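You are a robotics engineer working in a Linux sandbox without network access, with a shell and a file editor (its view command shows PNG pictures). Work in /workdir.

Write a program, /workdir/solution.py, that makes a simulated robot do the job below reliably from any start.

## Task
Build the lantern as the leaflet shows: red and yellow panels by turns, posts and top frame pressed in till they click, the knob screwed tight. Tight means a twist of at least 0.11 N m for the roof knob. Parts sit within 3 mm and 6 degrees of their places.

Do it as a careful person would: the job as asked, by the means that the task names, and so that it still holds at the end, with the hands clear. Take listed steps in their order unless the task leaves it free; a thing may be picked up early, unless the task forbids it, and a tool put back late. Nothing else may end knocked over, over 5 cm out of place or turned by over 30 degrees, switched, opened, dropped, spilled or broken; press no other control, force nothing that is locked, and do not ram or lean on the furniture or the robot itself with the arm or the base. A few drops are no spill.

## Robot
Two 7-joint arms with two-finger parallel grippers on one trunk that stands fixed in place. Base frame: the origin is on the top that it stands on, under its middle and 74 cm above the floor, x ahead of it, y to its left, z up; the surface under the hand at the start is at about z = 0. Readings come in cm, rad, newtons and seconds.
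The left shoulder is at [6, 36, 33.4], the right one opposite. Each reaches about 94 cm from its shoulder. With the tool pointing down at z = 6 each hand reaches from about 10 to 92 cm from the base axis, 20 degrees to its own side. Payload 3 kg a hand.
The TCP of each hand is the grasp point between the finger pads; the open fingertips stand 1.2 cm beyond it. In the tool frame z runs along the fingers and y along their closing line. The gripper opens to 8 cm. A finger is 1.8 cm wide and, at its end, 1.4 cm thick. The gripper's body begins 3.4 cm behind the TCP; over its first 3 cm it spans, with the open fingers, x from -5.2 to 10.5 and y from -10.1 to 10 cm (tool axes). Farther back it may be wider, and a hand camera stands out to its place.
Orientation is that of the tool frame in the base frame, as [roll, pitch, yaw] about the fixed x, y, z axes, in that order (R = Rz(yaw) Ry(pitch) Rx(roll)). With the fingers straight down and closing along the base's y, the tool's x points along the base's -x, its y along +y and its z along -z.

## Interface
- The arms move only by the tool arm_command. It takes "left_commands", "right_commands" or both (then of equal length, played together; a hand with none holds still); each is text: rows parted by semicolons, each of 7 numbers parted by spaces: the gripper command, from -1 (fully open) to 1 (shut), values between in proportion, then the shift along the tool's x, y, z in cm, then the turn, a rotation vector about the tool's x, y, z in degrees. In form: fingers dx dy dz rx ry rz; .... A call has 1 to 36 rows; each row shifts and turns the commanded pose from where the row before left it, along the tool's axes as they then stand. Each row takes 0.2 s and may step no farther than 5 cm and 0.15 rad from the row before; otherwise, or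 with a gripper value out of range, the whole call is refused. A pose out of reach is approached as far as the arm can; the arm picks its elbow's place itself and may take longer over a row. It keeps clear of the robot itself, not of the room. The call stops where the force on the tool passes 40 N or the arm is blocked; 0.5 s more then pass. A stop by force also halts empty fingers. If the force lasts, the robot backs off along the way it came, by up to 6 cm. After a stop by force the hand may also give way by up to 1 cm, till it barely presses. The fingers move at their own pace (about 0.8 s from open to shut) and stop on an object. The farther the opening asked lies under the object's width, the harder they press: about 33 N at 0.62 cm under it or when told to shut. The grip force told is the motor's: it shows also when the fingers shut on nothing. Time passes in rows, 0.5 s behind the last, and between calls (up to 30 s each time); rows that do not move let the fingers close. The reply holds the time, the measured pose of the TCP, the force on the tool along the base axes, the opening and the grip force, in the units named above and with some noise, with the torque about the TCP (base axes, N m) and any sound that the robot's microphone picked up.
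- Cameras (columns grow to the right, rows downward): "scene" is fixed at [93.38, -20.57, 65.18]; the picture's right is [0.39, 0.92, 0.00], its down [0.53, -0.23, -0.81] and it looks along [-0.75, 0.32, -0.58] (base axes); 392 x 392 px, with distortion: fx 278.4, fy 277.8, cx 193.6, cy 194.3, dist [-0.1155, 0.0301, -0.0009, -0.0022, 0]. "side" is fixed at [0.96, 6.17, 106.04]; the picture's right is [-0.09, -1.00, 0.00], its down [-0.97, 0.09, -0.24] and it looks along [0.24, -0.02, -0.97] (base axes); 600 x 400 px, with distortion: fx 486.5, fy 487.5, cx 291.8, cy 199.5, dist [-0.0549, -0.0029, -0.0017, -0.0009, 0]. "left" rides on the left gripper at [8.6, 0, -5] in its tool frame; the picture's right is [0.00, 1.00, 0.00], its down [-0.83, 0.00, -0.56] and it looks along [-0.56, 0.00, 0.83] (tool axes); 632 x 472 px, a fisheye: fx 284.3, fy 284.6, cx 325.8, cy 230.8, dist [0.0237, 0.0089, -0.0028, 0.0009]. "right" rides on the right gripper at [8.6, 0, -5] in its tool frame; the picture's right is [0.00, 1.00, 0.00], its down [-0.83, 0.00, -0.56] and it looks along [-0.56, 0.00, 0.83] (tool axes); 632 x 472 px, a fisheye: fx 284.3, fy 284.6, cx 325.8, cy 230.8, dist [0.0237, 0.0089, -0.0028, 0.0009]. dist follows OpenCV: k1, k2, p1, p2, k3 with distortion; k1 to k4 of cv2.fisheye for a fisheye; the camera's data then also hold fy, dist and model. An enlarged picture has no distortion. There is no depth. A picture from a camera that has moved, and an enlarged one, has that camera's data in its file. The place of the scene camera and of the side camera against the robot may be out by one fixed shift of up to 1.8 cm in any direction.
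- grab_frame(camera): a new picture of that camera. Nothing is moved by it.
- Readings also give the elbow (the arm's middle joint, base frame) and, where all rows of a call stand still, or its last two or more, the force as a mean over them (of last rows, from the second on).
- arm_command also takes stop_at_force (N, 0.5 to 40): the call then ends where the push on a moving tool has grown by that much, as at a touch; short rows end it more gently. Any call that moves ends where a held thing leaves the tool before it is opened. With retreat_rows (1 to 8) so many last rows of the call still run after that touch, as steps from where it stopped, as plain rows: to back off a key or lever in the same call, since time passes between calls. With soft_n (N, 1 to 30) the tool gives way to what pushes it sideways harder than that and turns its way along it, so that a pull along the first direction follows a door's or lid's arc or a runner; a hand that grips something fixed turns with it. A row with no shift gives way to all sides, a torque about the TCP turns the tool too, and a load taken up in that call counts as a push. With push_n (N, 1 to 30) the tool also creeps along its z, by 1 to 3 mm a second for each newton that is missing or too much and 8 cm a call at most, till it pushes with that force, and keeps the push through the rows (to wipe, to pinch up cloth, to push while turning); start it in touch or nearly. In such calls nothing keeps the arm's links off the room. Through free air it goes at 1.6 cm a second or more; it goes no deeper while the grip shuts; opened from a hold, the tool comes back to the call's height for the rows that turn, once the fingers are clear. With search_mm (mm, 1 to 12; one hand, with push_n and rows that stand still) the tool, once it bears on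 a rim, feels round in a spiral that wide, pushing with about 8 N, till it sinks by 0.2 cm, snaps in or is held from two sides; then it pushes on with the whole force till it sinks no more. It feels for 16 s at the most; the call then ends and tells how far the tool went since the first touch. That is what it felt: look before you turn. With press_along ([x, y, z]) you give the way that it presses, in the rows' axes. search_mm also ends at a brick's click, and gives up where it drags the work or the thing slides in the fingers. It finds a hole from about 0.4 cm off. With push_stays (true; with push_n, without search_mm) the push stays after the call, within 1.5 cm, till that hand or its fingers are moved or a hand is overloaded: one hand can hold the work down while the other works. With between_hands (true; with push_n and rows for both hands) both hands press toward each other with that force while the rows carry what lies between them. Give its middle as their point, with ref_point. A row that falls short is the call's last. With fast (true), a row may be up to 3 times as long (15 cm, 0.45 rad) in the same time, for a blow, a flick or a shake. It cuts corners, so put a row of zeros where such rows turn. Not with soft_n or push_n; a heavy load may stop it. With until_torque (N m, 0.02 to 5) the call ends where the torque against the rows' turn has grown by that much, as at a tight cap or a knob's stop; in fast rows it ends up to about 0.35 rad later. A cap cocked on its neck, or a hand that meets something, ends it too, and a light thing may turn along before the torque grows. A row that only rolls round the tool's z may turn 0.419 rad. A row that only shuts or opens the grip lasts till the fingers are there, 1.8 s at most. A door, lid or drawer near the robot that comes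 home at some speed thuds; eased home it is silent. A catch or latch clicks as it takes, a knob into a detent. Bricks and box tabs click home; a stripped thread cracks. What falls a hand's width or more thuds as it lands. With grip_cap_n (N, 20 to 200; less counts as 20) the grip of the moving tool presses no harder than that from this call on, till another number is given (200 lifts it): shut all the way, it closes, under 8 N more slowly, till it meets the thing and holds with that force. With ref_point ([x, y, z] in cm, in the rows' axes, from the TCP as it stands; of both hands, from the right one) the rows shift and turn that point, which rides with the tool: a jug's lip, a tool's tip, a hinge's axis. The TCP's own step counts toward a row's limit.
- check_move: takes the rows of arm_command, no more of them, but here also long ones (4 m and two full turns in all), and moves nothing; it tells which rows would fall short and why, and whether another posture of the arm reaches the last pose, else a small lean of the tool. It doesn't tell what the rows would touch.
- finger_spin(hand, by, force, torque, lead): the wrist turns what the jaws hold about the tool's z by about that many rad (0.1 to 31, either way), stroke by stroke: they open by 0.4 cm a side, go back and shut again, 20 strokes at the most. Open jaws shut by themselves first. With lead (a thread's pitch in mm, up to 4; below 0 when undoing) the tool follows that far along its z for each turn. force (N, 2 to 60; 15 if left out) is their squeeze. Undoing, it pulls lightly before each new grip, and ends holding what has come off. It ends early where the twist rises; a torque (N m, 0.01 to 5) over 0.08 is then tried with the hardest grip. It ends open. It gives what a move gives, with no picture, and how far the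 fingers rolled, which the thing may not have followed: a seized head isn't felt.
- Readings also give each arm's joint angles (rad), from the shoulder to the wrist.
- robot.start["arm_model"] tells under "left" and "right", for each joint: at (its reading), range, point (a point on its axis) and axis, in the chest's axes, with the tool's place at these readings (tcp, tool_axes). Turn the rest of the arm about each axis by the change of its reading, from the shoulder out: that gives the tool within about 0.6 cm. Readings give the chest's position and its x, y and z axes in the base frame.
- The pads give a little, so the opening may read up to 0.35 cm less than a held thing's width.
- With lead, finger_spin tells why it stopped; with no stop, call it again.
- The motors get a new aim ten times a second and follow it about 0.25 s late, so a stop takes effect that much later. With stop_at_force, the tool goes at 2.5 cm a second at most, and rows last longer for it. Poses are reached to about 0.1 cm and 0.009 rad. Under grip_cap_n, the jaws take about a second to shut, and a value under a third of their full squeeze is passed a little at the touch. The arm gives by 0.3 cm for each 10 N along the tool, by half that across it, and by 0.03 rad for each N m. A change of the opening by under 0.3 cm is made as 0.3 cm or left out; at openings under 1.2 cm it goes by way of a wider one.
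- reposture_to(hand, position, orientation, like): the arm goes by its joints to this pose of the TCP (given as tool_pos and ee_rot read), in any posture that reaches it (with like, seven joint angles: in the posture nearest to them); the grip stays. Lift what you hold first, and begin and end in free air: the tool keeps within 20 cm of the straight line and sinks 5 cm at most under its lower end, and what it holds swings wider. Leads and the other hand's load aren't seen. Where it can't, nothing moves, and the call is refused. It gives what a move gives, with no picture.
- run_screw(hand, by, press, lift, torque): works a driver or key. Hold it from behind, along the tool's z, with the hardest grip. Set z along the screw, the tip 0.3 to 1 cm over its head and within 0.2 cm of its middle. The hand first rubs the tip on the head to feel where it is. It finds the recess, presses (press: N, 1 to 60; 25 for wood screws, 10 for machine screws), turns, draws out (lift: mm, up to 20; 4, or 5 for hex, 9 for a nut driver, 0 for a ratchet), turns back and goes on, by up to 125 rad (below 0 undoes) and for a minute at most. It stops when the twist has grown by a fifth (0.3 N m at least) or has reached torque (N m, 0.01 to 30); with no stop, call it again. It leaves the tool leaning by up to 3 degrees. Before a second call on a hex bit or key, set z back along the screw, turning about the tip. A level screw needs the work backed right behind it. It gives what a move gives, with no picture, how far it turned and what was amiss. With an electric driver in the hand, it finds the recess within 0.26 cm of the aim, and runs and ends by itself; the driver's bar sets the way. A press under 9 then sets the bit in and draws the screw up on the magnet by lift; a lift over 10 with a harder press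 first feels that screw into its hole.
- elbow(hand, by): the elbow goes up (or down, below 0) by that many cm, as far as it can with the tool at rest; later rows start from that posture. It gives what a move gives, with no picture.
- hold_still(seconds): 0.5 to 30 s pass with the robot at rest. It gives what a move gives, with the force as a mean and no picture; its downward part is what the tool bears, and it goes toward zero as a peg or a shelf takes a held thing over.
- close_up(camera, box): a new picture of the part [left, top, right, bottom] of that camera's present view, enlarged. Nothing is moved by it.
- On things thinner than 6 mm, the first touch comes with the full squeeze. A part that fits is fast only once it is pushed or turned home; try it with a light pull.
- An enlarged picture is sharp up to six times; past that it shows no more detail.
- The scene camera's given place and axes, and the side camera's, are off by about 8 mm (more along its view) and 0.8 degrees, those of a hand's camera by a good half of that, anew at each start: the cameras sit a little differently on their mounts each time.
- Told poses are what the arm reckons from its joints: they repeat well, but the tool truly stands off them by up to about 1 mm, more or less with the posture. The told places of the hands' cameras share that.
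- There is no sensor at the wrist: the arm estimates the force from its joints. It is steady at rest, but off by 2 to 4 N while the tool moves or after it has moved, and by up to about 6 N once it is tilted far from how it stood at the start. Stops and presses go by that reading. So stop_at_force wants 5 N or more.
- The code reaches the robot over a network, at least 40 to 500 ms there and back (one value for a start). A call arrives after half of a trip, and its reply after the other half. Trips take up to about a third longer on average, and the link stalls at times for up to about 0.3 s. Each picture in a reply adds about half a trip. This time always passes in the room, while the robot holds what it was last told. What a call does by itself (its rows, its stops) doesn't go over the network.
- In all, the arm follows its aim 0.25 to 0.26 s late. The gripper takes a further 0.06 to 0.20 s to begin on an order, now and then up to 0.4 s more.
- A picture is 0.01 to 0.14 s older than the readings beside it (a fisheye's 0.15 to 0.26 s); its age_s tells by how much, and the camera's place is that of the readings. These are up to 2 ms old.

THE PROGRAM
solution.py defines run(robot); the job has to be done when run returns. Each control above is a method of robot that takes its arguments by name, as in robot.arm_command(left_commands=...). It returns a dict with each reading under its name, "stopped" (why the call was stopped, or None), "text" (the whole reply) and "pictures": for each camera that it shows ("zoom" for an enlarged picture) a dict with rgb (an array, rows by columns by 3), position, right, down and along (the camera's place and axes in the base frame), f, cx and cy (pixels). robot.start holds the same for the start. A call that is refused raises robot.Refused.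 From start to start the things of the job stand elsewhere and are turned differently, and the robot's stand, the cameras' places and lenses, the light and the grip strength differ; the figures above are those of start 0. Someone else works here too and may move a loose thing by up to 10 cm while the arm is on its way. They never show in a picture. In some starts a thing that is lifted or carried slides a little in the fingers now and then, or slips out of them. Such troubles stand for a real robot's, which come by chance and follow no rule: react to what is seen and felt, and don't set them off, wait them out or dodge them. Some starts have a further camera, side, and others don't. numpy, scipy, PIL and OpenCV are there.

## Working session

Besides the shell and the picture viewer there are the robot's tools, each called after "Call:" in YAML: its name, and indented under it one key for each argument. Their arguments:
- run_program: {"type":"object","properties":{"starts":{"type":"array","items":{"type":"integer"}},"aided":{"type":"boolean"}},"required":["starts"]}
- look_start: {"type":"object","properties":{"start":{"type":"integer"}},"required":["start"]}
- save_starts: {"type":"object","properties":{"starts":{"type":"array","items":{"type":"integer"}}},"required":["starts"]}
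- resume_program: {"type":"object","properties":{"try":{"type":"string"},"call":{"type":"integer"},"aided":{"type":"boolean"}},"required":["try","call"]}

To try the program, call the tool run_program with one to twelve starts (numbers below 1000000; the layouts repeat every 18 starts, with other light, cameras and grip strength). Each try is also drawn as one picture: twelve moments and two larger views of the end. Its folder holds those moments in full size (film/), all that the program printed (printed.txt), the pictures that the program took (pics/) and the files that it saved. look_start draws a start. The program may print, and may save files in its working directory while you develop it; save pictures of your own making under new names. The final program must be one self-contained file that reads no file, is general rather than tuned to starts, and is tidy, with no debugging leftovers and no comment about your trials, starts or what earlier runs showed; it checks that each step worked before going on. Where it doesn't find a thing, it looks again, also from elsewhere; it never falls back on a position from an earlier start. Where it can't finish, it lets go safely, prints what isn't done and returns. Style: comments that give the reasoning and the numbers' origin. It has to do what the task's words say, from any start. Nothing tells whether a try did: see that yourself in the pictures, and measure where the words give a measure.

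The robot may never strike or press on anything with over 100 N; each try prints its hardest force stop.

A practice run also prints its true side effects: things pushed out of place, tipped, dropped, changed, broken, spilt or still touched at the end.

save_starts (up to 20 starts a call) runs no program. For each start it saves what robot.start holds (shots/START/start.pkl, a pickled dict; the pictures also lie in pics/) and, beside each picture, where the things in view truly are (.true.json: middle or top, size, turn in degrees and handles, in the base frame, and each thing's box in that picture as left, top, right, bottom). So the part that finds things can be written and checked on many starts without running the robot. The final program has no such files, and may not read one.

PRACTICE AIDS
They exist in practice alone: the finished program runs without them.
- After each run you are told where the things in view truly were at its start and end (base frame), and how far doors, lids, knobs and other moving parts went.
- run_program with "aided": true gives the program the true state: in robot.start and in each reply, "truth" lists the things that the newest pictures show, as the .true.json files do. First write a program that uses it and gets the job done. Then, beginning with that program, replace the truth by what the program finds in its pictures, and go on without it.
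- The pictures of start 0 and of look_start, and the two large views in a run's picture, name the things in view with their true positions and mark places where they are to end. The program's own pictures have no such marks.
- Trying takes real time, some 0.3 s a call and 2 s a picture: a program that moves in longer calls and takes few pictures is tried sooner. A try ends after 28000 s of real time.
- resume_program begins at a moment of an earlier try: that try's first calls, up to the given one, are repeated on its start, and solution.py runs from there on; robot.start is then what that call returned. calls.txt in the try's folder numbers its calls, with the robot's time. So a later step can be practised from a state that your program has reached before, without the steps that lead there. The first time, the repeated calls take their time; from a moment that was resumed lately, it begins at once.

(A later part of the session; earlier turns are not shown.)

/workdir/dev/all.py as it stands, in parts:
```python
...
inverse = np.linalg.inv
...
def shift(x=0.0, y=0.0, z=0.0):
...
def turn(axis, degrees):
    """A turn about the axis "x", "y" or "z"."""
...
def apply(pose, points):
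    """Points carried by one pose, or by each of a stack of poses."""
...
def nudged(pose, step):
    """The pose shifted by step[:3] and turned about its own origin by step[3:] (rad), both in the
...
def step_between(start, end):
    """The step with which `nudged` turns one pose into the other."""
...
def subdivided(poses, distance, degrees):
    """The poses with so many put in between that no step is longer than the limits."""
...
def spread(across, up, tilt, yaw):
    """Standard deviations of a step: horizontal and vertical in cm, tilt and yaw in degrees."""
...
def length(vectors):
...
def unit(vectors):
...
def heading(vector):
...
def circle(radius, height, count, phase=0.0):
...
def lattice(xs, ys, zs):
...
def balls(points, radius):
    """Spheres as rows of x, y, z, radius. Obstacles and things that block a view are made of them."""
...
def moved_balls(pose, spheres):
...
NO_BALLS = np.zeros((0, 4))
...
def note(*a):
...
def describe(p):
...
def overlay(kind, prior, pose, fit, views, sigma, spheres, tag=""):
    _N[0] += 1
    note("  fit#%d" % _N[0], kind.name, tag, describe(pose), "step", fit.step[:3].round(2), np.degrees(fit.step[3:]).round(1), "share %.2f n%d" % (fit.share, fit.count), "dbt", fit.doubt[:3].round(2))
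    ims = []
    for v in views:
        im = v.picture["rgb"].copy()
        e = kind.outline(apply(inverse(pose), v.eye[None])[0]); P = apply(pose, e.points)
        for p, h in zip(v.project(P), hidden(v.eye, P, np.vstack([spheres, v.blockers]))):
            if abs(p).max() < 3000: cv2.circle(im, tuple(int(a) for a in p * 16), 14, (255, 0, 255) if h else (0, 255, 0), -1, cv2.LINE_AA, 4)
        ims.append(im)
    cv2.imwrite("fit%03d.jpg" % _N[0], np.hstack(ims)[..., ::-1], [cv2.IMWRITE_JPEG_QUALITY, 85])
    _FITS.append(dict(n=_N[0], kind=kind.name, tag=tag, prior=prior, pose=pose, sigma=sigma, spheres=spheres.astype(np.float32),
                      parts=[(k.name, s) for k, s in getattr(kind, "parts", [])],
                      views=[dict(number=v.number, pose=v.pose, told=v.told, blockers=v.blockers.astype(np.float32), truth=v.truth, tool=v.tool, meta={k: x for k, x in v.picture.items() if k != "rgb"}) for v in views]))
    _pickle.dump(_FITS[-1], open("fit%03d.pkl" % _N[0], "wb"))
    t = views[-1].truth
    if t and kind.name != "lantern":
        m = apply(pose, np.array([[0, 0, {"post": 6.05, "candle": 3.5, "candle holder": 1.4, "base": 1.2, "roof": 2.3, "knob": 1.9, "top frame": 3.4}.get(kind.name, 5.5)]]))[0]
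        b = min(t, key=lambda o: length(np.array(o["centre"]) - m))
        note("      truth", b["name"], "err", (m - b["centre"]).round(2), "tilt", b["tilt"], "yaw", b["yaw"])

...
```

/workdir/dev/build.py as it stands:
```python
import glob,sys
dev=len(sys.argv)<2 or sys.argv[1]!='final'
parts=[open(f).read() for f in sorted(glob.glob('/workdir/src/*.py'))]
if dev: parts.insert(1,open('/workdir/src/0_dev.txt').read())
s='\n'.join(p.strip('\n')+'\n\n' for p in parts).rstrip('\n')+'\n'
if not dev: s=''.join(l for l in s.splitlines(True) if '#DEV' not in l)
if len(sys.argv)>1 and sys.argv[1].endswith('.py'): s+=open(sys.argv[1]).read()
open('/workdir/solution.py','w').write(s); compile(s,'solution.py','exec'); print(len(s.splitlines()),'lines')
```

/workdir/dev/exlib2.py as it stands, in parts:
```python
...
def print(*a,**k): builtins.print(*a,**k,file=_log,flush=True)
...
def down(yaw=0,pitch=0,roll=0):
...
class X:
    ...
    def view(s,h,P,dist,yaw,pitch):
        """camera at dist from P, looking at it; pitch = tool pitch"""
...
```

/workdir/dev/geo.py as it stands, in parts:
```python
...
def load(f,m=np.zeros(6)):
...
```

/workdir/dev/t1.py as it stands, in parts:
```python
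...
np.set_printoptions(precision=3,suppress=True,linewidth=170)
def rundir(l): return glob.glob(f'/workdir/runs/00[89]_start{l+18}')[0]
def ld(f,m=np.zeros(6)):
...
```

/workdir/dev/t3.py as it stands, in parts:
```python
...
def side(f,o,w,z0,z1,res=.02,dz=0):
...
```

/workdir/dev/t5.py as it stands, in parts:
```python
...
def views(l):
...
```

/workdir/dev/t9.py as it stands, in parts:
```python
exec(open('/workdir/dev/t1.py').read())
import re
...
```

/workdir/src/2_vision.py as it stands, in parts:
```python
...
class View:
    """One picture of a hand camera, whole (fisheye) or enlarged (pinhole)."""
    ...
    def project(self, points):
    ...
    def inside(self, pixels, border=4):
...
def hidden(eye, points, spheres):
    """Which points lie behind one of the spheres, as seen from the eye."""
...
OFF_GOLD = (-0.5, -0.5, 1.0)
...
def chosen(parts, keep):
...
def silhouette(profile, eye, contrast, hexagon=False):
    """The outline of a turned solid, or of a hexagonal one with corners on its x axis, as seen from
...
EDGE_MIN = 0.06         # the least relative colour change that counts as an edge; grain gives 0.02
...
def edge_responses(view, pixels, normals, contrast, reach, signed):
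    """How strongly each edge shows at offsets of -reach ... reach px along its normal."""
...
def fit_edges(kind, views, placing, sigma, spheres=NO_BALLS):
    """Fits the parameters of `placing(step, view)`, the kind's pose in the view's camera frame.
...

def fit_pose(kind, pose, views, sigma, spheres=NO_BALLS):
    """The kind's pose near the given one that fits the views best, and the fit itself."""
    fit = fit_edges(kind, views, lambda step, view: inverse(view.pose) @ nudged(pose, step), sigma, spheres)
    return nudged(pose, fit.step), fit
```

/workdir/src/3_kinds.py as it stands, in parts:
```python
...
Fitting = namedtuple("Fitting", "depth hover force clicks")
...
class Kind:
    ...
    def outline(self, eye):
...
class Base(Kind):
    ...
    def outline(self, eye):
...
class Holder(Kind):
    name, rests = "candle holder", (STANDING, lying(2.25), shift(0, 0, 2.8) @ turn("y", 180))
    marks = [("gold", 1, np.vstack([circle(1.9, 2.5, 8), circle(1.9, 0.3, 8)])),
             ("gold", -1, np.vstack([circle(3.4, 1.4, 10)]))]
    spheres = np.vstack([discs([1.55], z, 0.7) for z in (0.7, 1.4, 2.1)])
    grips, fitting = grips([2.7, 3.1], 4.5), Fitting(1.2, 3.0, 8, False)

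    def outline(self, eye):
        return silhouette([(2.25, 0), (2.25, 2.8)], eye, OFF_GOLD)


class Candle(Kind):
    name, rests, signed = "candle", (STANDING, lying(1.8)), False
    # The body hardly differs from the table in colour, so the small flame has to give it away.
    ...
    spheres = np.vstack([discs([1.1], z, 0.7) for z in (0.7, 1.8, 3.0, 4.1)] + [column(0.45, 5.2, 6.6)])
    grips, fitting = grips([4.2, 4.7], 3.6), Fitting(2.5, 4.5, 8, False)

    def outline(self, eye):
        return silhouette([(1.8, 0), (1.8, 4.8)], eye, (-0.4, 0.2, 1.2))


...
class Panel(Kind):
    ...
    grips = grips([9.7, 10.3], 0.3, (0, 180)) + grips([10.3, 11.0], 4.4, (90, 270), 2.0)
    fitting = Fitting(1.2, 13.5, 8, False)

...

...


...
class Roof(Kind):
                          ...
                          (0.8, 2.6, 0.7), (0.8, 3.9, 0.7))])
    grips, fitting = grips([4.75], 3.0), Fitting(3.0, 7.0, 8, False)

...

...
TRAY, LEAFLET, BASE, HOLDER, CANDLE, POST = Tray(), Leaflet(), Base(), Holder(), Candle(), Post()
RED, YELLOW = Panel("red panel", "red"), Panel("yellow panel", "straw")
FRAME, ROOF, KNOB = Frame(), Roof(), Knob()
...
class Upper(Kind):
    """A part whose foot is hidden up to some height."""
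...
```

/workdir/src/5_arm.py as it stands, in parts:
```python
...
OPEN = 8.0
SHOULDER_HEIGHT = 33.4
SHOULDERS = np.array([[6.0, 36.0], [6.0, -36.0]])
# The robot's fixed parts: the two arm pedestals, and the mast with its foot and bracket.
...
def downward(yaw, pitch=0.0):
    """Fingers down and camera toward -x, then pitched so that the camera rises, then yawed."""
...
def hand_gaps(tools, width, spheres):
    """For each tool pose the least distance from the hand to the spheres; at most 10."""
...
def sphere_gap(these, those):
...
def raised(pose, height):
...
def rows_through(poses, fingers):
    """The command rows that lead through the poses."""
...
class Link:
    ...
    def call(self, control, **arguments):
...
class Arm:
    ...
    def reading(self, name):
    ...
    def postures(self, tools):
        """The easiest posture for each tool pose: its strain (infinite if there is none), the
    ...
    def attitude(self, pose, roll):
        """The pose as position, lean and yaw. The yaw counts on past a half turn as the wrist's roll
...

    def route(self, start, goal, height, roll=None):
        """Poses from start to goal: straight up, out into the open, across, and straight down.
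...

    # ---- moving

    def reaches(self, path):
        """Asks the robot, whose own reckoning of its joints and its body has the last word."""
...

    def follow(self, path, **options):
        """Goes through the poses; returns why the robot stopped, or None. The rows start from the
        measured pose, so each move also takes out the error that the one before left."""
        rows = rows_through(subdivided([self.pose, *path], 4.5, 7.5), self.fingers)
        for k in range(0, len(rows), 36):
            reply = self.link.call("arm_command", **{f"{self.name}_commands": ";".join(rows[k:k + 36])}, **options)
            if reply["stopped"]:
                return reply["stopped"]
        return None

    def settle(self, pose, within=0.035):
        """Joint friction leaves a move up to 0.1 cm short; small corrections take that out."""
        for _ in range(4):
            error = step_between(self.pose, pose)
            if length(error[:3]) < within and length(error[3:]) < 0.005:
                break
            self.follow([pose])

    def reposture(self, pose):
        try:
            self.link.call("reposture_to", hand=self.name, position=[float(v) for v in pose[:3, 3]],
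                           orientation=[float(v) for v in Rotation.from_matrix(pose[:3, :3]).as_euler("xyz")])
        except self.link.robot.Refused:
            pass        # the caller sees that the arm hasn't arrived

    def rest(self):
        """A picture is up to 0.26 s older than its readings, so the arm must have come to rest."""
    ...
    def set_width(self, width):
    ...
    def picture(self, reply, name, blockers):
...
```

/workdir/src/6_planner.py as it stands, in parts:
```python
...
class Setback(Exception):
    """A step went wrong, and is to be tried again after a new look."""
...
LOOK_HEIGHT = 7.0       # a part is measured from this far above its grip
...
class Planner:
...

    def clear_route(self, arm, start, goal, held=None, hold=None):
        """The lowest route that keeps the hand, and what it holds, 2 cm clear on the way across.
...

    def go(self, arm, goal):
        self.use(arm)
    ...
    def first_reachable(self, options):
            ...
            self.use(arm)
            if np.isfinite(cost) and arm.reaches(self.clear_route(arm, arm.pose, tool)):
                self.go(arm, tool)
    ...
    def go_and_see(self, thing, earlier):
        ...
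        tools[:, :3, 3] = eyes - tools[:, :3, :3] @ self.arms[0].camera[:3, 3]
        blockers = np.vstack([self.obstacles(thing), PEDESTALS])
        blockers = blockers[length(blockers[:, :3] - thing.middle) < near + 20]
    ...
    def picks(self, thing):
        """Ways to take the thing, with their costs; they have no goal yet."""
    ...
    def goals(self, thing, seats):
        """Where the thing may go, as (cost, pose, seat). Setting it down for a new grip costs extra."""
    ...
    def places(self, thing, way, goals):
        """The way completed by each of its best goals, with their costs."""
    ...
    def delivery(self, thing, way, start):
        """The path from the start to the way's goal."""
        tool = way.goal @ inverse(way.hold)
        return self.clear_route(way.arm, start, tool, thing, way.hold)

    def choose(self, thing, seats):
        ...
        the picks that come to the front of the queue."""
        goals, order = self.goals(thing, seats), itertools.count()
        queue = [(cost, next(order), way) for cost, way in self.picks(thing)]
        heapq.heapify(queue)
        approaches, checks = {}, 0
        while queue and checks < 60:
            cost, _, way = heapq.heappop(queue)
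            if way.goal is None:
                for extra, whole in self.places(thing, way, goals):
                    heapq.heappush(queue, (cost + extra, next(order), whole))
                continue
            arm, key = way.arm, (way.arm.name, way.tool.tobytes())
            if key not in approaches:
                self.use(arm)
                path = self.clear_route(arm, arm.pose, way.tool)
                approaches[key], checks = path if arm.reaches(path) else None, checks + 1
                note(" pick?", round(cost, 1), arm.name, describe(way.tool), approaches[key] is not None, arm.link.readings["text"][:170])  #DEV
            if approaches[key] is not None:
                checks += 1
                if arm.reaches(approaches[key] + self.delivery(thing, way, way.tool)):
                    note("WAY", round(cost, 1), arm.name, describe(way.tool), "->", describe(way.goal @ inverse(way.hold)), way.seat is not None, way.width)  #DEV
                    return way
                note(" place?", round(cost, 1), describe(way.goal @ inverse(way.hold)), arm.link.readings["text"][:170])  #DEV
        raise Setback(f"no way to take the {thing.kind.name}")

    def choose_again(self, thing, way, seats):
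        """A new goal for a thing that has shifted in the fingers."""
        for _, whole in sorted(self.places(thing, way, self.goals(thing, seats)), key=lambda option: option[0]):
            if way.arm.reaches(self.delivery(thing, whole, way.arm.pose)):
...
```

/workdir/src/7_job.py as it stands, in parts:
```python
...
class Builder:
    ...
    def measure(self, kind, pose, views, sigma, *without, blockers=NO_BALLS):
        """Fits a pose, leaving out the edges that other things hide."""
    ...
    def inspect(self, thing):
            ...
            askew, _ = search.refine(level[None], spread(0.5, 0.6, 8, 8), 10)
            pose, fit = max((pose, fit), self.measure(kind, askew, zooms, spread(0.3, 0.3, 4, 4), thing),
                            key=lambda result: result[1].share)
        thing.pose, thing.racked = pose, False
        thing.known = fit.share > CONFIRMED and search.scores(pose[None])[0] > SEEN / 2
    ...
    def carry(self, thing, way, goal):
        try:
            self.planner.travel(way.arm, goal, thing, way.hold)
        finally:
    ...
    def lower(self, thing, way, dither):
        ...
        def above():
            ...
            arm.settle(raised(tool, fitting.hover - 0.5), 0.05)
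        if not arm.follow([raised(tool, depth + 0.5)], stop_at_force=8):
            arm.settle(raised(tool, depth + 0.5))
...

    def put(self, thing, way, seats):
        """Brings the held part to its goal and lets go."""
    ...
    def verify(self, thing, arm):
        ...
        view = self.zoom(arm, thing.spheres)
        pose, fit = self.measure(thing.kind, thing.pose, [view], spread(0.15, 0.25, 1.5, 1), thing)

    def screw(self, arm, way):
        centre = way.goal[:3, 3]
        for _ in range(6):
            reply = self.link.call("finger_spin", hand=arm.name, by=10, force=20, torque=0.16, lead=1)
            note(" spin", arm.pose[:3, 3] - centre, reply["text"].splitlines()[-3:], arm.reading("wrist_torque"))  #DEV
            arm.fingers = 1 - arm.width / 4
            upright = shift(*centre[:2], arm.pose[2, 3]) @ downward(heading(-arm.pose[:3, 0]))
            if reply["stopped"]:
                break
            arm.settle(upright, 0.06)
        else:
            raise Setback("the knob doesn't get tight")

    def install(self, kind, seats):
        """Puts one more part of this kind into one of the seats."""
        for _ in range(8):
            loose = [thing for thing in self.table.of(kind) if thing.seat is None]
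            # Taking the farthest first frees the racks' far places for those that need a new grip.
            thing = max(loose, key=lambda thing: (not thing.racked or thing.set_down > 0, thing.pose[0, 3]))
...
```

View /workdir/view/a.png

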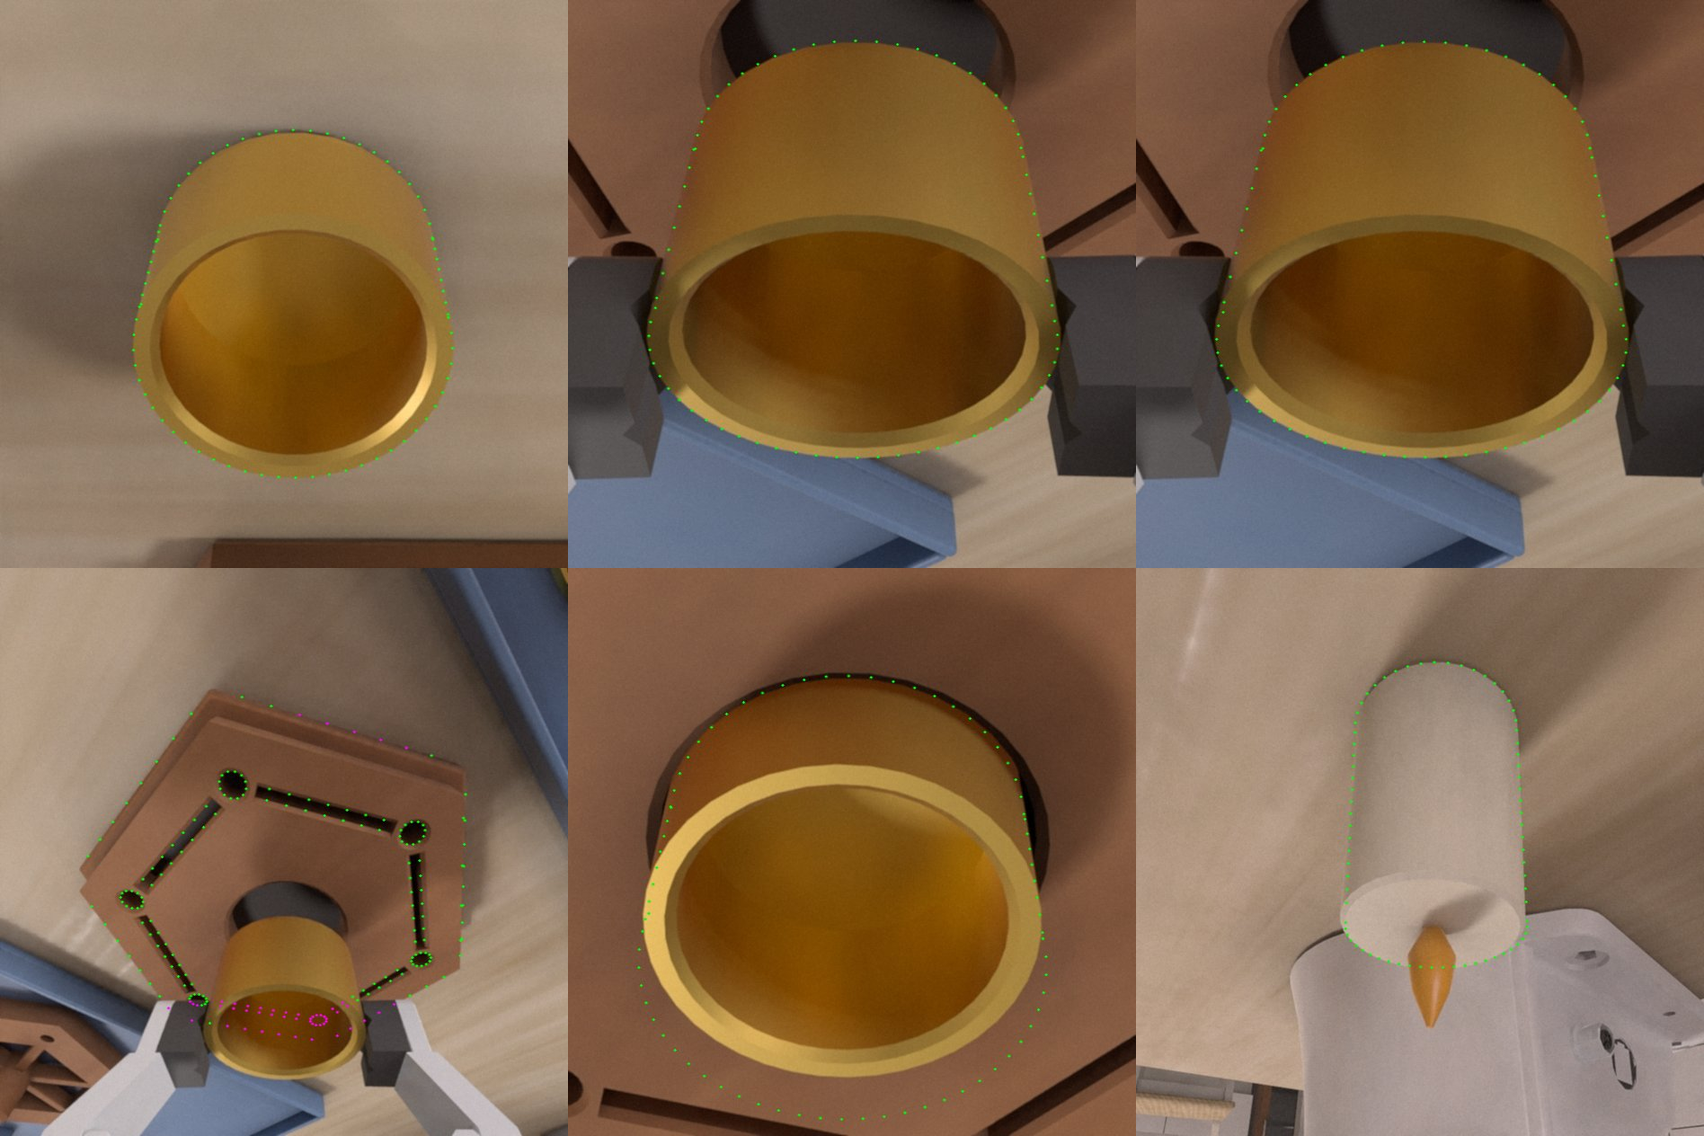

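```bash
cd /workdir; python3 - <<'E'
p='src/5_arm.py'; s=open(p).read()
old=s[s.index("SHOULDERS = "):s.index("MAST =")]
new='''# The robot's fixed parts: the two arm pedestals with their shoulders, and the mast with its foot
# and bracket.
PEDESTALS = balls(np.vstack([lattice([6], [-36, 36], np.arange(3, 36, 4)), lattice([1], [-36, 36], [3, 8])]), 8.0)
PEDESTALS = np.vstack([PEDESTALS, balls(lattice([6], [-36, 36], [SHOULDER_HEIGHT - 2]), 12.5)])
'''
s=s.replace(old,new)
old=s[s.index("    def route(self"):s.index("    # ---- moving")]
new='''    def swing(self, start, goal, roll=None):
        """Poses from start to goal, turning the way round that the wrist allows."""
        rolls = self.postures(np.array([start, goal]))[1]
        first, last = self.attitude(start, rolls[0] if roll is None else roll), self.attitude(goal, rolls[1])
        steps = 1 + int(max(abs(last[6] - first[6]) / 40, np.degrees(length(last[3:6] - first[3:6])) / 25))
        return [nudged(downward(key[6]), key[:6]) for key in np.linspace(first, last, steps + 1)[1:]]

'''
s=s.replace(old,new)
old=s[s.index("    def follow(self"):s.index("    def reposture(")]
new='''    def follow(self, path, **options):
        """Goes through the poses; returns why it ended early, or None. The rows start from the
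        measured pose, so each move also takes out the error that the one before left."""
        rows = rows_through(subdivided([self.pose, *path], 4.5, 7.5), self.fingers)
        for k in range(0, len(rows), 36):
            reply = self.link.call("arm_command", **{f"{self.name}_commands": ";".join(rows[k:k + 36])}, **options)
            if reply["stopped"] or "out of reach" in reply["text"]:
                return reply["stopped"] or "out of reach"
        return None

    def is_at(self, pose):
        error = step_between(self.pose, pose)
        return length(error[:3]) < 1.5 and length(error[3:]) < 0.1

    def settle(self, pose, within=0.035):
        """Joint friction leaves a move up to 0.1 cm aside. That repeats when the hand comes down
        the same way again, so it can be taken out, and stays out as the hand goes on down."""
        for _ in range(4):
            error = step_between(self.pose, pose)
            note("    settle", error)  #DEV
            if length(error[:2]) < within and length(error[3:]) < 0.006:
                break
            self.follow([raised(pose, 1.0), pose])

'''
s=s.replace(old,new)
open(p,'w').write(s)

p='src/6_planner.py'; s=open(p).read()
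old=s[s.index("    def clear_route("):s.index("    def go(self")]
new='''    def room_along(self, poses, load):
        """The least gap on a path for the hand and for its load, a (thing, hold) pair or None."""
        poses = subdivided(poses, 3, 10)
        obstacles = np.vstack([self.obstacles(load and load[0]), PEDESTALS])
        gaps = [hand_gaps(poses, OPEN, obstacles).min()]
        if load:
            gaps += [sphere_gap(moved_balls(pose @ load[1], load[0].kind.spheres), obstacles) for pose in poses]
        return min(gaps)

    def way_out(self, arm, pose, height, load):
        """From the pose straight up, then out into the open, where the hand is free to turn. Beside
        a pedestal it rises only a little, so as to pass under the shoulder."""
        x, y, z = pose[:3, 3]
        outside = pose.copy()
        outside[:3, 3] = np.clip(x, 32, 52), arm.side * np.clip(arm.side * y, -18, 66), max(z, height)
        paths = [[raised(pose, np.clip(height - z, 0, rise)), outside] for rise in (height, 15, 11, LOOK_HEIGHT, 2)]
        if length(outside[:2, 3] - (x, y)) < 3:
            return paths[0]
        rooms = [min(4.0, self.room_along(path, load)) for path in paths]
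        return paths[np.argmax(rooms)]

    def route(self, arm, start, goal, load=None):
        """The lowest route that keeps 2 cm clear on the way across. At 26 cm a held post passes
        over the standing ones, and the fingers over the knob."""
        roll = arm.reading("joint angles")[6] if np.allclose(start, arm.pose) else None
        for height in (26, 32, 40):
            out, back = (self.way_out(arm, end, height, load) for end in (start, goal))
            across = arm.swing(out[-1], back[-1], roll)
            if self.room_along([out[-1], *across], load) > 2.0:
                break
        return [*out, *across, back[0], goal]

    def use(self, arm):
        """Parks the other arm out at its own side."""
        for other in self.busy - {arm}:
            self.travel(other, shift(32, 64 * other.side, 38) @ downward(45 * other.side))
            self.busy.remove(other)

    def travel(self, arm, goal, load=None):
        path = self.route(arm, arm.pose, goal, load)
        stopped = arm.follow(path) if arm.reaches(path) else "out of reach"
        if stopped == "out of reach":
            # The elbow has wandered into a corner; going by the joints, high up, undoes that.
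            note("REPOSTURE", arm.link.readings["text"][:200])  #DEV
            back = self.way_out(arm, goal, 38, load)
            arm.follow(self.way_out(arm, arm.pose, 38, load))
            if arm.pose[2, 3] > 33:
                arm.reposture(back[1])
            if arm.is_at(back[1]) and arm.reaches([back[0], goal]):
                stopped = arm.follow([back[0], goal])
        note("travel", arm.name, describe(goal), step_between(arm.pose, goal), stopped)  #DEV
        if stopped or not arm.is_at(goal):
            raise Setback(f"the {arm.name} arm didn't get through")

'''
s=s.replace(old,new)
s=s.replace("arm.reaches(self.clear_route(arm, arm.pose, tool))","arm.reaches(self.route(arm, arm.pose, tool))")
s=s.replace("return self.clear_route(way.arm, start, tool, thing, way.hold)","return self.route(way.arm, start, tool, (thing, way.hold))")
old=s[s.index("        goals, order = self.goals"):s.index("    def choose_again")]
new='''        goals, order = self.goals(thing, seats), itertools.count()
        queue = [(cost, next(order), 0, way) for cost, way in self.picks(thing)]
        heapq.heapify(queue)
        refused = []        # tool poses that the robot can't reach; those like them are put off
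        while queue and len(refused) < 40:
            cost, _, delay, way = heapq.heappop(queue)
            if way.goal is None:
                for extra, whole in self.places(thing, way, goals):
                    heapq.heappush(queue, (cost + extra, next(order), 0, whole))
                continue
            arm, ends = way.arm, (way.tool, way.goal @ inverse(way.hold))
            apart = [length(step_between(end, pose) * [0.1, 0.1, 0.1, 1, 1, 1])
                     for other, pose in refused if other is arm for end in ends]
            doubt = sum(100 if gap < 0.01 else 0.7 * (gap < 0.45) for gap in apart)
            if doubt > delay:
                heapq.heappush(queue, (cost + doubt - delay, next(order), doubt, way))
                continue
            self.use(arm)
            approach = self.route(arm, arm.pose, way.tool)
            if arm.reaches(approach + self.delivery(thing, way, way.tool)):
                note("WAY", round(cost, 1), arm.name, describe(way.tool), "->", describe(ends[1]), way.seat is not None, way.width)  #DEV
                return way
            note(" way?", round(cost, 1), arm.name, describe(way.tool), "->", describe(ends[1]), len(approach), arm.link.readings["text"][:170])  #DEV
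            refused.append((arm, ends[arm.reaches(approach)]))
        raise Setback(f"no way to take the {thing.kind.name}")

'''
s=s.replace(old,new)
open(p,'w').write(s)

p='src/7_job.py'; s=open(p).read()
s=s.replace("self.planner.travel(way.arm, goal, thing, way.hold)","self.planner.travel(way.arm, goal, (thing, way.hold))")
old=s[s.index("        if not arm.follow([raised(tool, depth + 0.5)]"):s.index("    def put(self")]
new='''        if not arm.follow([raised(tool, depth + 0.4)], stop_at_force=8):
            arm.settle(raised(tool, depth + 0.4))
            arm.follow([raised(tool, -0.8)], stop_at_force=8)
        note(" touch", above(), step_between(tool, arm.pose)[:2], arm.reading("contact_force"))  #DEV
        if way.seat is not None and (fitting.clicks or above() > 0.2) and above() < depth - 0.12:
            # It has found the chamfer, so a firm push can only bring it home.
            arm.follow([raised(arm.pose, -above() - 1.5)], stop_at_force=fitting.force)
            arm.rest()
            note(" pressed", above(), step_between(tool, arm.pose)[:2], arm.reading("contact_force"), self.link.clicks)  #DEV
        return above()

'''
s=s.replace(old,new)
s=s.replace("pose, fit = self.measure(thing.kind, thing.pose, [view], spread(0.15, 0.25, 1.5, 1), thing)","pose, fit = self.measure(Upper(thing.kind, thing.kind.fitting.depth + 0.2), thing.pose, [view], spread(0.15, 0.25, 1.5, 1), thing)")
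old=s[s.index("    def screw(self"):s.index("    def install(self")]
new='''    def screw(self, arm, way):
        """Spins the knob down its thread, then twists it tight."""
        centre = way.goal[:3, 3]
        for _ in range(8):
            reply = self.link.call("finger_spin", hand=arm.name, by=10, force=20, torque=0.16, lead=1)
            note(" spin", arm.pose[:3, 3] - centre, reply["stopped"], arm.reading("wrist_torque"), arm.width, arm.reading("joint angles")[6])  #DEV
            arm.fingers = 1 - (way.width + 0.8) / 4
            arm.follow([shift(*centre[:2], arm.pose[2, 3]) @ downward(heading(-arm.pose[:3, 0]))])
            if reply["stopped"]:
                break
        else:
            raise Setback("the knob doesn't get tight")
        arm.set_width(0)
        for k in range(3):
            arm.follow([arm.pose @ turn("z", 12)], push_n=18)
            note(" twist", describe(arm.pose), arm.reading("wrist_torque"), arm.reading("contact_force"), arm.width)  #DEV

'''
s=s.replace(old,new)
open(p,'w').write(s)

p='src/3_kinds.py'; s=open(p).read()
s=s.replace("Fitting(1.2, 3.0, 8, False)","Fitting(1.2, 3.0, 20, False)").replace("Fitting(2.5, 4.5, 8, False)","Fitting(2.5, 4.5, 20, False)").replace("Fitting(1.2, 13.5, 8, False)","Fitting(1.2, 13.5, 12, False)").replace("Fitting(3.0, 7.0, 8, False)","Fitting(3.0, 7.0, 15, False)")
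open(p,'w').write(s)
E
cat > dev/rf.py <<'E'
exec(open('/workdir/dev/t1.py').read())
KINDS={k.name:k for k in (BASE,HOLDER,CANDLE,POST,RED,YELLOW,FRAME,ROOF,KNOB)}
def rdir(r): return glob.glob('/workdir/runs/%03d_*'%r)[0] if isinstance(r,int) else glob.glob('/workdir/runs/'+r)[0]
def lf(r,n):
    d=rdir(r); f=pickle.load(open(f'{d}/fit{n:03d}.pkl','rb'))
    pics=[p for p in sorted(glob.glob(d+'/pics/*.png'),key=lambda p:int(os.path.basename(p).split('_')[0])) if not os.path.basename(p).startswith('000')]
    vs=[]
    for w in f['views']:
        v=View(dict(w['meta'],rgb=cv2.imread(pics[w['number']-1])[...,::-1].copy()),np.zeros(6)); v.pose=w['pose']; v.eye=v.pose[:3,3]; v.blockers=w['blockers']; v.truth=w['truth']; v.tool=w['tool']; vs.append(v)
    f['vs']=vs; return f
def resid(kind,pose,v,spheres=NO_BALLS,reach=8):
    "per point: local point, residual in cm (outward +), strength"
    m=kind.outline(apply(inverse(pose),v.eye[None])[0]); P=apply(pose,m.points)
    ok=v.inside(v.project(P))&~hidden(v.eye,P,np.vstack([spheres,v.blockers])); m=chosen(m,ok)
    px,ah,ou=(v.project(apply(pose,m.points+.01*d)) for d in (0,m.along,m.across))
    n=unit((ah-px)[:,::-1]*[1,-1]); n*=np.sign(((ou-px)*n).sum(1))[:,None]
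    r=edge_responses(v,px,n,m.contrast,reach,kind.signed); k=r.argmax(1)
    sc=v.picture['f']/length(apply(pose,m.points)-v.eye)
    return m.points,(k*.5-reach)/sc,r.max(1),px,n,sc
def show(kind,pose,v,spheres=NO_BALLS,gain=1.3):
    im=np.clip(v.picture['rgb']*gain,0,255).astype(np.uint8); P,e,s,px,n,sc=resid(kind,pose,v,spheres,4)
    for p,ee,ss,k in zip(px,e,s,sc):
        cv2.circle(im,tuple(int(a) for a in p*16),14,(0,255,0) if ss>EDGE_MIN and abs(ee*k)<1.5 else (0,255,255) if ss>EDGE_MIN else (255,0,255),-1,cv2.LINE_AA,4)
    return im
E
cat > /tmp/a.py <<'E'
exec(open('/workdir/dev/rf.py').read())
for r,c,h in [(2.25,0.001,2.8),(2.25,.1,2.8),(2.25,.15,2.8),(2.25,.2,2.8),(2.24,.1,2.8),(2.23,.1,2.8),(2.22,.1,2.8)]:
    Holder.outline=lambda s,eye:silhouette([(r-c,0),(r,c),(r,h)],eye,OFF_GOLD)
    out=[]
    for n in (9,11,12,15):
        f=lf(21,n); p,fit=fit_pose(HOLDER,f['prior'],f['vs'],spread(.2,.1,1,1)); out.append('%s %.2f'%(describe(p),fit.share))
    print(r,c,h,*out)
for r,c,h in [(1.8,0.001,4.8),(1.8,.1,4.8),(1.8,.001,5),(1.8,.1,5),(1.8,.15,5),(1.8,.2,5)]:
    Candle.outline=lambda s,eye:silhouette([(r-c,0),(r,c),(r,h)],eye,(-0.4, 0.2, 1.2))
    out=[]
    for n in (24,26):
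        f=lf(21,n); p,fit=fit_pose(CANDLE,shift(*f['prior'][:2,3]),f['vs'],spread(.3,.1,1,1)); out.append('%s %.2f'%(describe(p),fit.share))
    print(r,c,h,*out)
E
python3 /tmp/a.py; python3 dev/build.py
```

```text
2.25 0.001 2.8 (25.53 -2.75 0.01 T0.4 y1.0) 0.70 (25.61 -2.70 -0.05 T0.1 y1.1) 0.91 (39.11 -0.12 4.25 T0.9 y135.4) 0.68 (39.15 -0.06 4.22 T1.0 y135.3) 0.64
2.25 0.1 2.8 (25.53 -2.75 -0.01 T0.2 y1.0) 0.74 (25.56 -2.71 -0.01 T0.1 y1.1) 0.99 (39.16 -0.17 4.27 T0.5 y135.4) 0.81 (39.20 -0.11 4.24 T0.4 y135.3) 0.80
2.25 0.15 2.8 (25.53 -2.75 -0.02 T0.2 y1.0) 0.72 (25.54 -2.70 0.00 T0.1 y1.1) 0.99 (39.18 -0.19 4.28 T0.6 y135.4) 0.75 (39.22 -0.13 4.25 T0.3 y135.3) 0.77
2.25 0.2 2.8 (25.53 -2.75 -0.03 T0.2 y1.0) 0.68 (25.52 -2.70 0.02 T0.2 y1.1) 0.99 (39.19 -0.21 4.29 T0.7 y135.4) 0.77 (39.23 -0.15 4.26 T0.5 y135.3) 0.70
2.24 0.1 2.8 (25.54 -2.75 -0.01 T0.2 y1.0) 0.68 (25.53 -2.70 0.03 T0.1 y1.1) 0.97 (39.18 -0.19 4.29 T0.4 y135.4) 0.80 (39.22 -0.13 4.26 T0.4 y135.3) 0.78
2.23 0.1 2.8 (25.54 -2.75 0.01 T0.4 y1.0) 0.60 (25.51 -2.70 0.08 T0.0 y1.1) 0.97 (39.20 -0.21 4.31 T0.3 y135.4) 0.77 (39.24 -0.15 4.28 T0.5 y135.3) 0.78
2.22 0.1 2.8 (25.54 -2.76 0.03 T0.4 y1.0) 0.57 (25.48 -2.70 0.12 T0.0 y1.1) 0.96 (39.22 -0.23 4.33 T0.4 y135.4) 0.76 (39.25 -0.17 4.30 T0.5 y135.3) 0.76
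1.8 0.001 4.8 (14.80 24.07 -0.12 T1.1 y0.0) 0.60 (14.55 24.23 0.09 T0.2 y0.0) 0.63
1.8 0.1 4.8 (14.84 24.06 -0.12 T1.5 y0.0) 0.61 (14.59 24.18 0.08 T0.1 y-0.0) 0.49
1.8 0.001 5 (14.83 24.06 -0.06 T2.2 y0.0) 0.66 (14.51 24.27 0.01 T0.1 y-0.0) 0.64
1.8 0.1 5 (14.85 24.05 -0.06 T2.5 y0.0) 0.62 (14.54 24.23 -0.03 T0.1 y0.0) 0.70
1.8 0.15 5 (14.87 24.04 -0.05 T2.7 y0.0) 0.66 (14.56 24.22 -0.04 T0.2 y0.0) 0.71
1.8 0.2 5 (14.89 24.03 -0.04 T2.9 y0.0) 0.70 (14.58 24.19 -0.03 T0.0 y0.0) 0.60
1772 lines
```

```bash
cd /workdir; wc -l src/* solution.py; grep -n "def way_out\|def swing\|def screw" src/*.py; ls runs | tail -3
```

```text
    31 src/0_dev.txt
   121 src/1_geometry.py
   233 src/2_vision.py
   255 src/3_kinds.py
   198 src/4_finding.py
   244 src/5_arm.py
   276 src/6_planner.py
   409 src/7_job.py
  1772 solution.py
  3539 total
src/5_arm.py:169:    def swing(self, start, goal, roll=None):
src/6_planner.py:80:    def way_out(self, arm, pose, height, load):
src/7_job.py:348:    def screw(self, arm, way):
019_start16
020_start16
021_start16
```

```bash
cd /workdir; python3 - <<'E'
p='src/3_kinds.py'; s=open(p).read()
s=s.replace("silhouette([(2.25, 0), (2.25, 2.8)], eye, OFF_GOLD)","silhouette([(2.15, 0), (2.25, 0.1), (2.25, 2.8)], eye, OFF_GOLD)")
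s=s.replace("silhouette([(1.8, 0), (1.8, 4.8)], eye,","silhouette([(1.7, 0), (1.8, 0.1), (1.8, 5.0)], eye,")
open(p,'w').write(s)
p='src/2_vision.py'; s=open(p).read()
old=s[s.index("def fit_pose("):]
new='''def fit_pose(kind, pose, views, sigma, spheres=NO_BALLS):
    """The kind's pose near the given one that fits the views best, and the fit itself. An arm's true
    place is off by up to 0.1 cm with its posture, so each further view may shift by that much."""
    def placing(step, view):
        shifts = np.r_[0, 0, 0, step[6:]].reshape(-1, 3)
        return inverse(view.pose) @ shift(*shifts[views.index(view)]) @ nudged(pose, step[:6])

    fit = fit_edges(kind, views, placing, np.r_[sigma, np.full(3 * len(views) - 3, 0.1)], spheres)
    return nudged(pose, fit.step[:6]), fit
'''
s=s.replace(old,new); open(p,'w').write(s)
p='src/7_job.py'; s=open(p).read()
s=s.replace('''            pose, fit = max((pose, fit), self.measure(kind, askew, zooms, spread(0.3, 0.3, 4, 4), thing),
                            key=lambda result: result[1].share)
''','''            askew, better = self.measure(kind, askew, zooms, spread(0.3, 0.3, 4, 4), thing)
            if better.share > fit.share + 0.15:
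                pose, fit = askew, better
''')
open(p,'w').write(s)
p='src/0_dev.txt'; s=open(p).read()
s=s.replace("np.degrees(fit.step[3:])","np.degrees(fit.step[3:6])"); open(p,'w').write(s)
E
cat > /tmp/a.py <<'E'
exec(open('/workdir/dev/rf.py').read())
for k,n in ((HOLDER,9),(CANDLE,24)):
  for i in range(3):
    f=lf(21,n); p,fit=fit_pose(k,f['prior'],f['vs'],spread(.3,.08,.7,5)); print(describe(p),fit.share,fit.step[6:])
E
python3 /tmp/a.py; python3 dev/build.py
```

```text
(25.51 -2.73 0.00 T0.1 y1.0) 0.9801324503311258 [ 0.037 -0.04   0.006]
(25.51 -2.73 0.00 T0.1 y1.0) 0.9801324503311258 [ 0.036 -0.04   0.006]
(25.51 -2.73 0.00 T0.1 y1.0) 0.9735099337748344 [ 0.036 -0.04   0.005]
(14.84 24.06 -0.10 T0.4 y5.6) 0.9830508474576272 [-0.209  0.104  0.018]
(14.84 24.06 -0.10 T0.4 y5.6) 0.9830508474576272 [-0.209  0.104  0.018]
(14.84 24.06 -0.10 T0.4 y5.6) 0.9830508474576272 [-0.209  0.104  0.018]
1778 lines
```

Call:
run_program:
  starts: [16]
  aided: true

```text
start 16: the program ran to its end; ended at 546 s after 382 calls; force stops 0; side effects: ln panel4 is still touched; picture: runs/022_start16/film.png
truly, at the start (base frame, cm): lantern base middle [39.0, 0.0, 1.2], turned -90.0 degrees; candle holder middle [25.4, -2.7, 1.4], turned -48.0 degrees; battery candle middle [14.7, 24.1, 3.5], turned 100.0 degrees; fish panel middle [26.7, 35.2, 6.1], turned -88.0 degrees; blossom panel middle [35.3, 35.5, 6.1], turned -88.0 degrees; fish panel middle [30.9, 35.3, 6.1], turned -88.0 degrees; blossom panel middle [39.5, 35.6, 6.1], turned -88.0 degrees; fish panel middle [43.7, 35.7, 6.1], turned -88.0 degrees; blossom panel middle [47.7, 35.8, 6.1], turned -88.0 degrees; lantern roof middle [42.0, -21.1, 2.9], turned -91.0 degrees; lantern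 post middle [27.8, -35.2, 6.7], turned -91.0 degrees; lantern post middle [32.0, -35.2, 6.7], turned -91.0 degrees; lantern post middle [36.2, -35.3, 6.7], turned -91.0 degrees; lantern post middle [40.4, -35.4, 6.7], turned -91.0 degrees; lantern post middle [44.6, -35.5, 6.7], turned -91.0 degrees; lantern post middle [48.8, -35.5, 6.7], turned -91.0 degrees
truly, at the end (base frame, cm): lantern base middle [38.9, -0.3, 1.2], turned -89.0 degrees; candle holder middle [38.9, -0.4, 2.6], turned -109.0 degrees; battery candle middle [39.0, -0.4, 5.0], turned 40.0 degrees; fish panel middle [26.7, 35.2, 6.1], turned -88.0 degrees; blossom panel middle [35.4, 35.5, 6.1], turned -88.0 degrees; fish panel middle [30.9, 35.3, 6.1], turned -88.0 degrees; blossom panel middle [39.6, 35.6, 6.1], turned -88.0 degrees; fish panel middle [33.9, -1.0, 18.7], turned -88.0 degrees; blossom panel middle [47.7, 35.8, 6.1], turned -88.0 degrees; lantern roof middle [42.0, -21.1, 2.9], turned -91.0 degrees; lantern post middle [44.0, 2.8, 7.3], turned 2.0 degrees; lantern post middle [38.7, 5.7, 7.3], turned -58.0 degrees; lantern post middle [44.1, -3.2, 7.3], turned 137.0 degrees; lantern post middle [33.6, 2.6, 7.3], turned 151.0 degrees; lantern post middle [39.0, -6.3, 7.3], turned -57.0 degrees; lantern post middle [33.7, -3.4, 7.3], turned -179.0 degrees
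the candle holder slipped out; trying again
the red panel doesn't go in; trying again
Not finished: the red panel doesn't go in.
```

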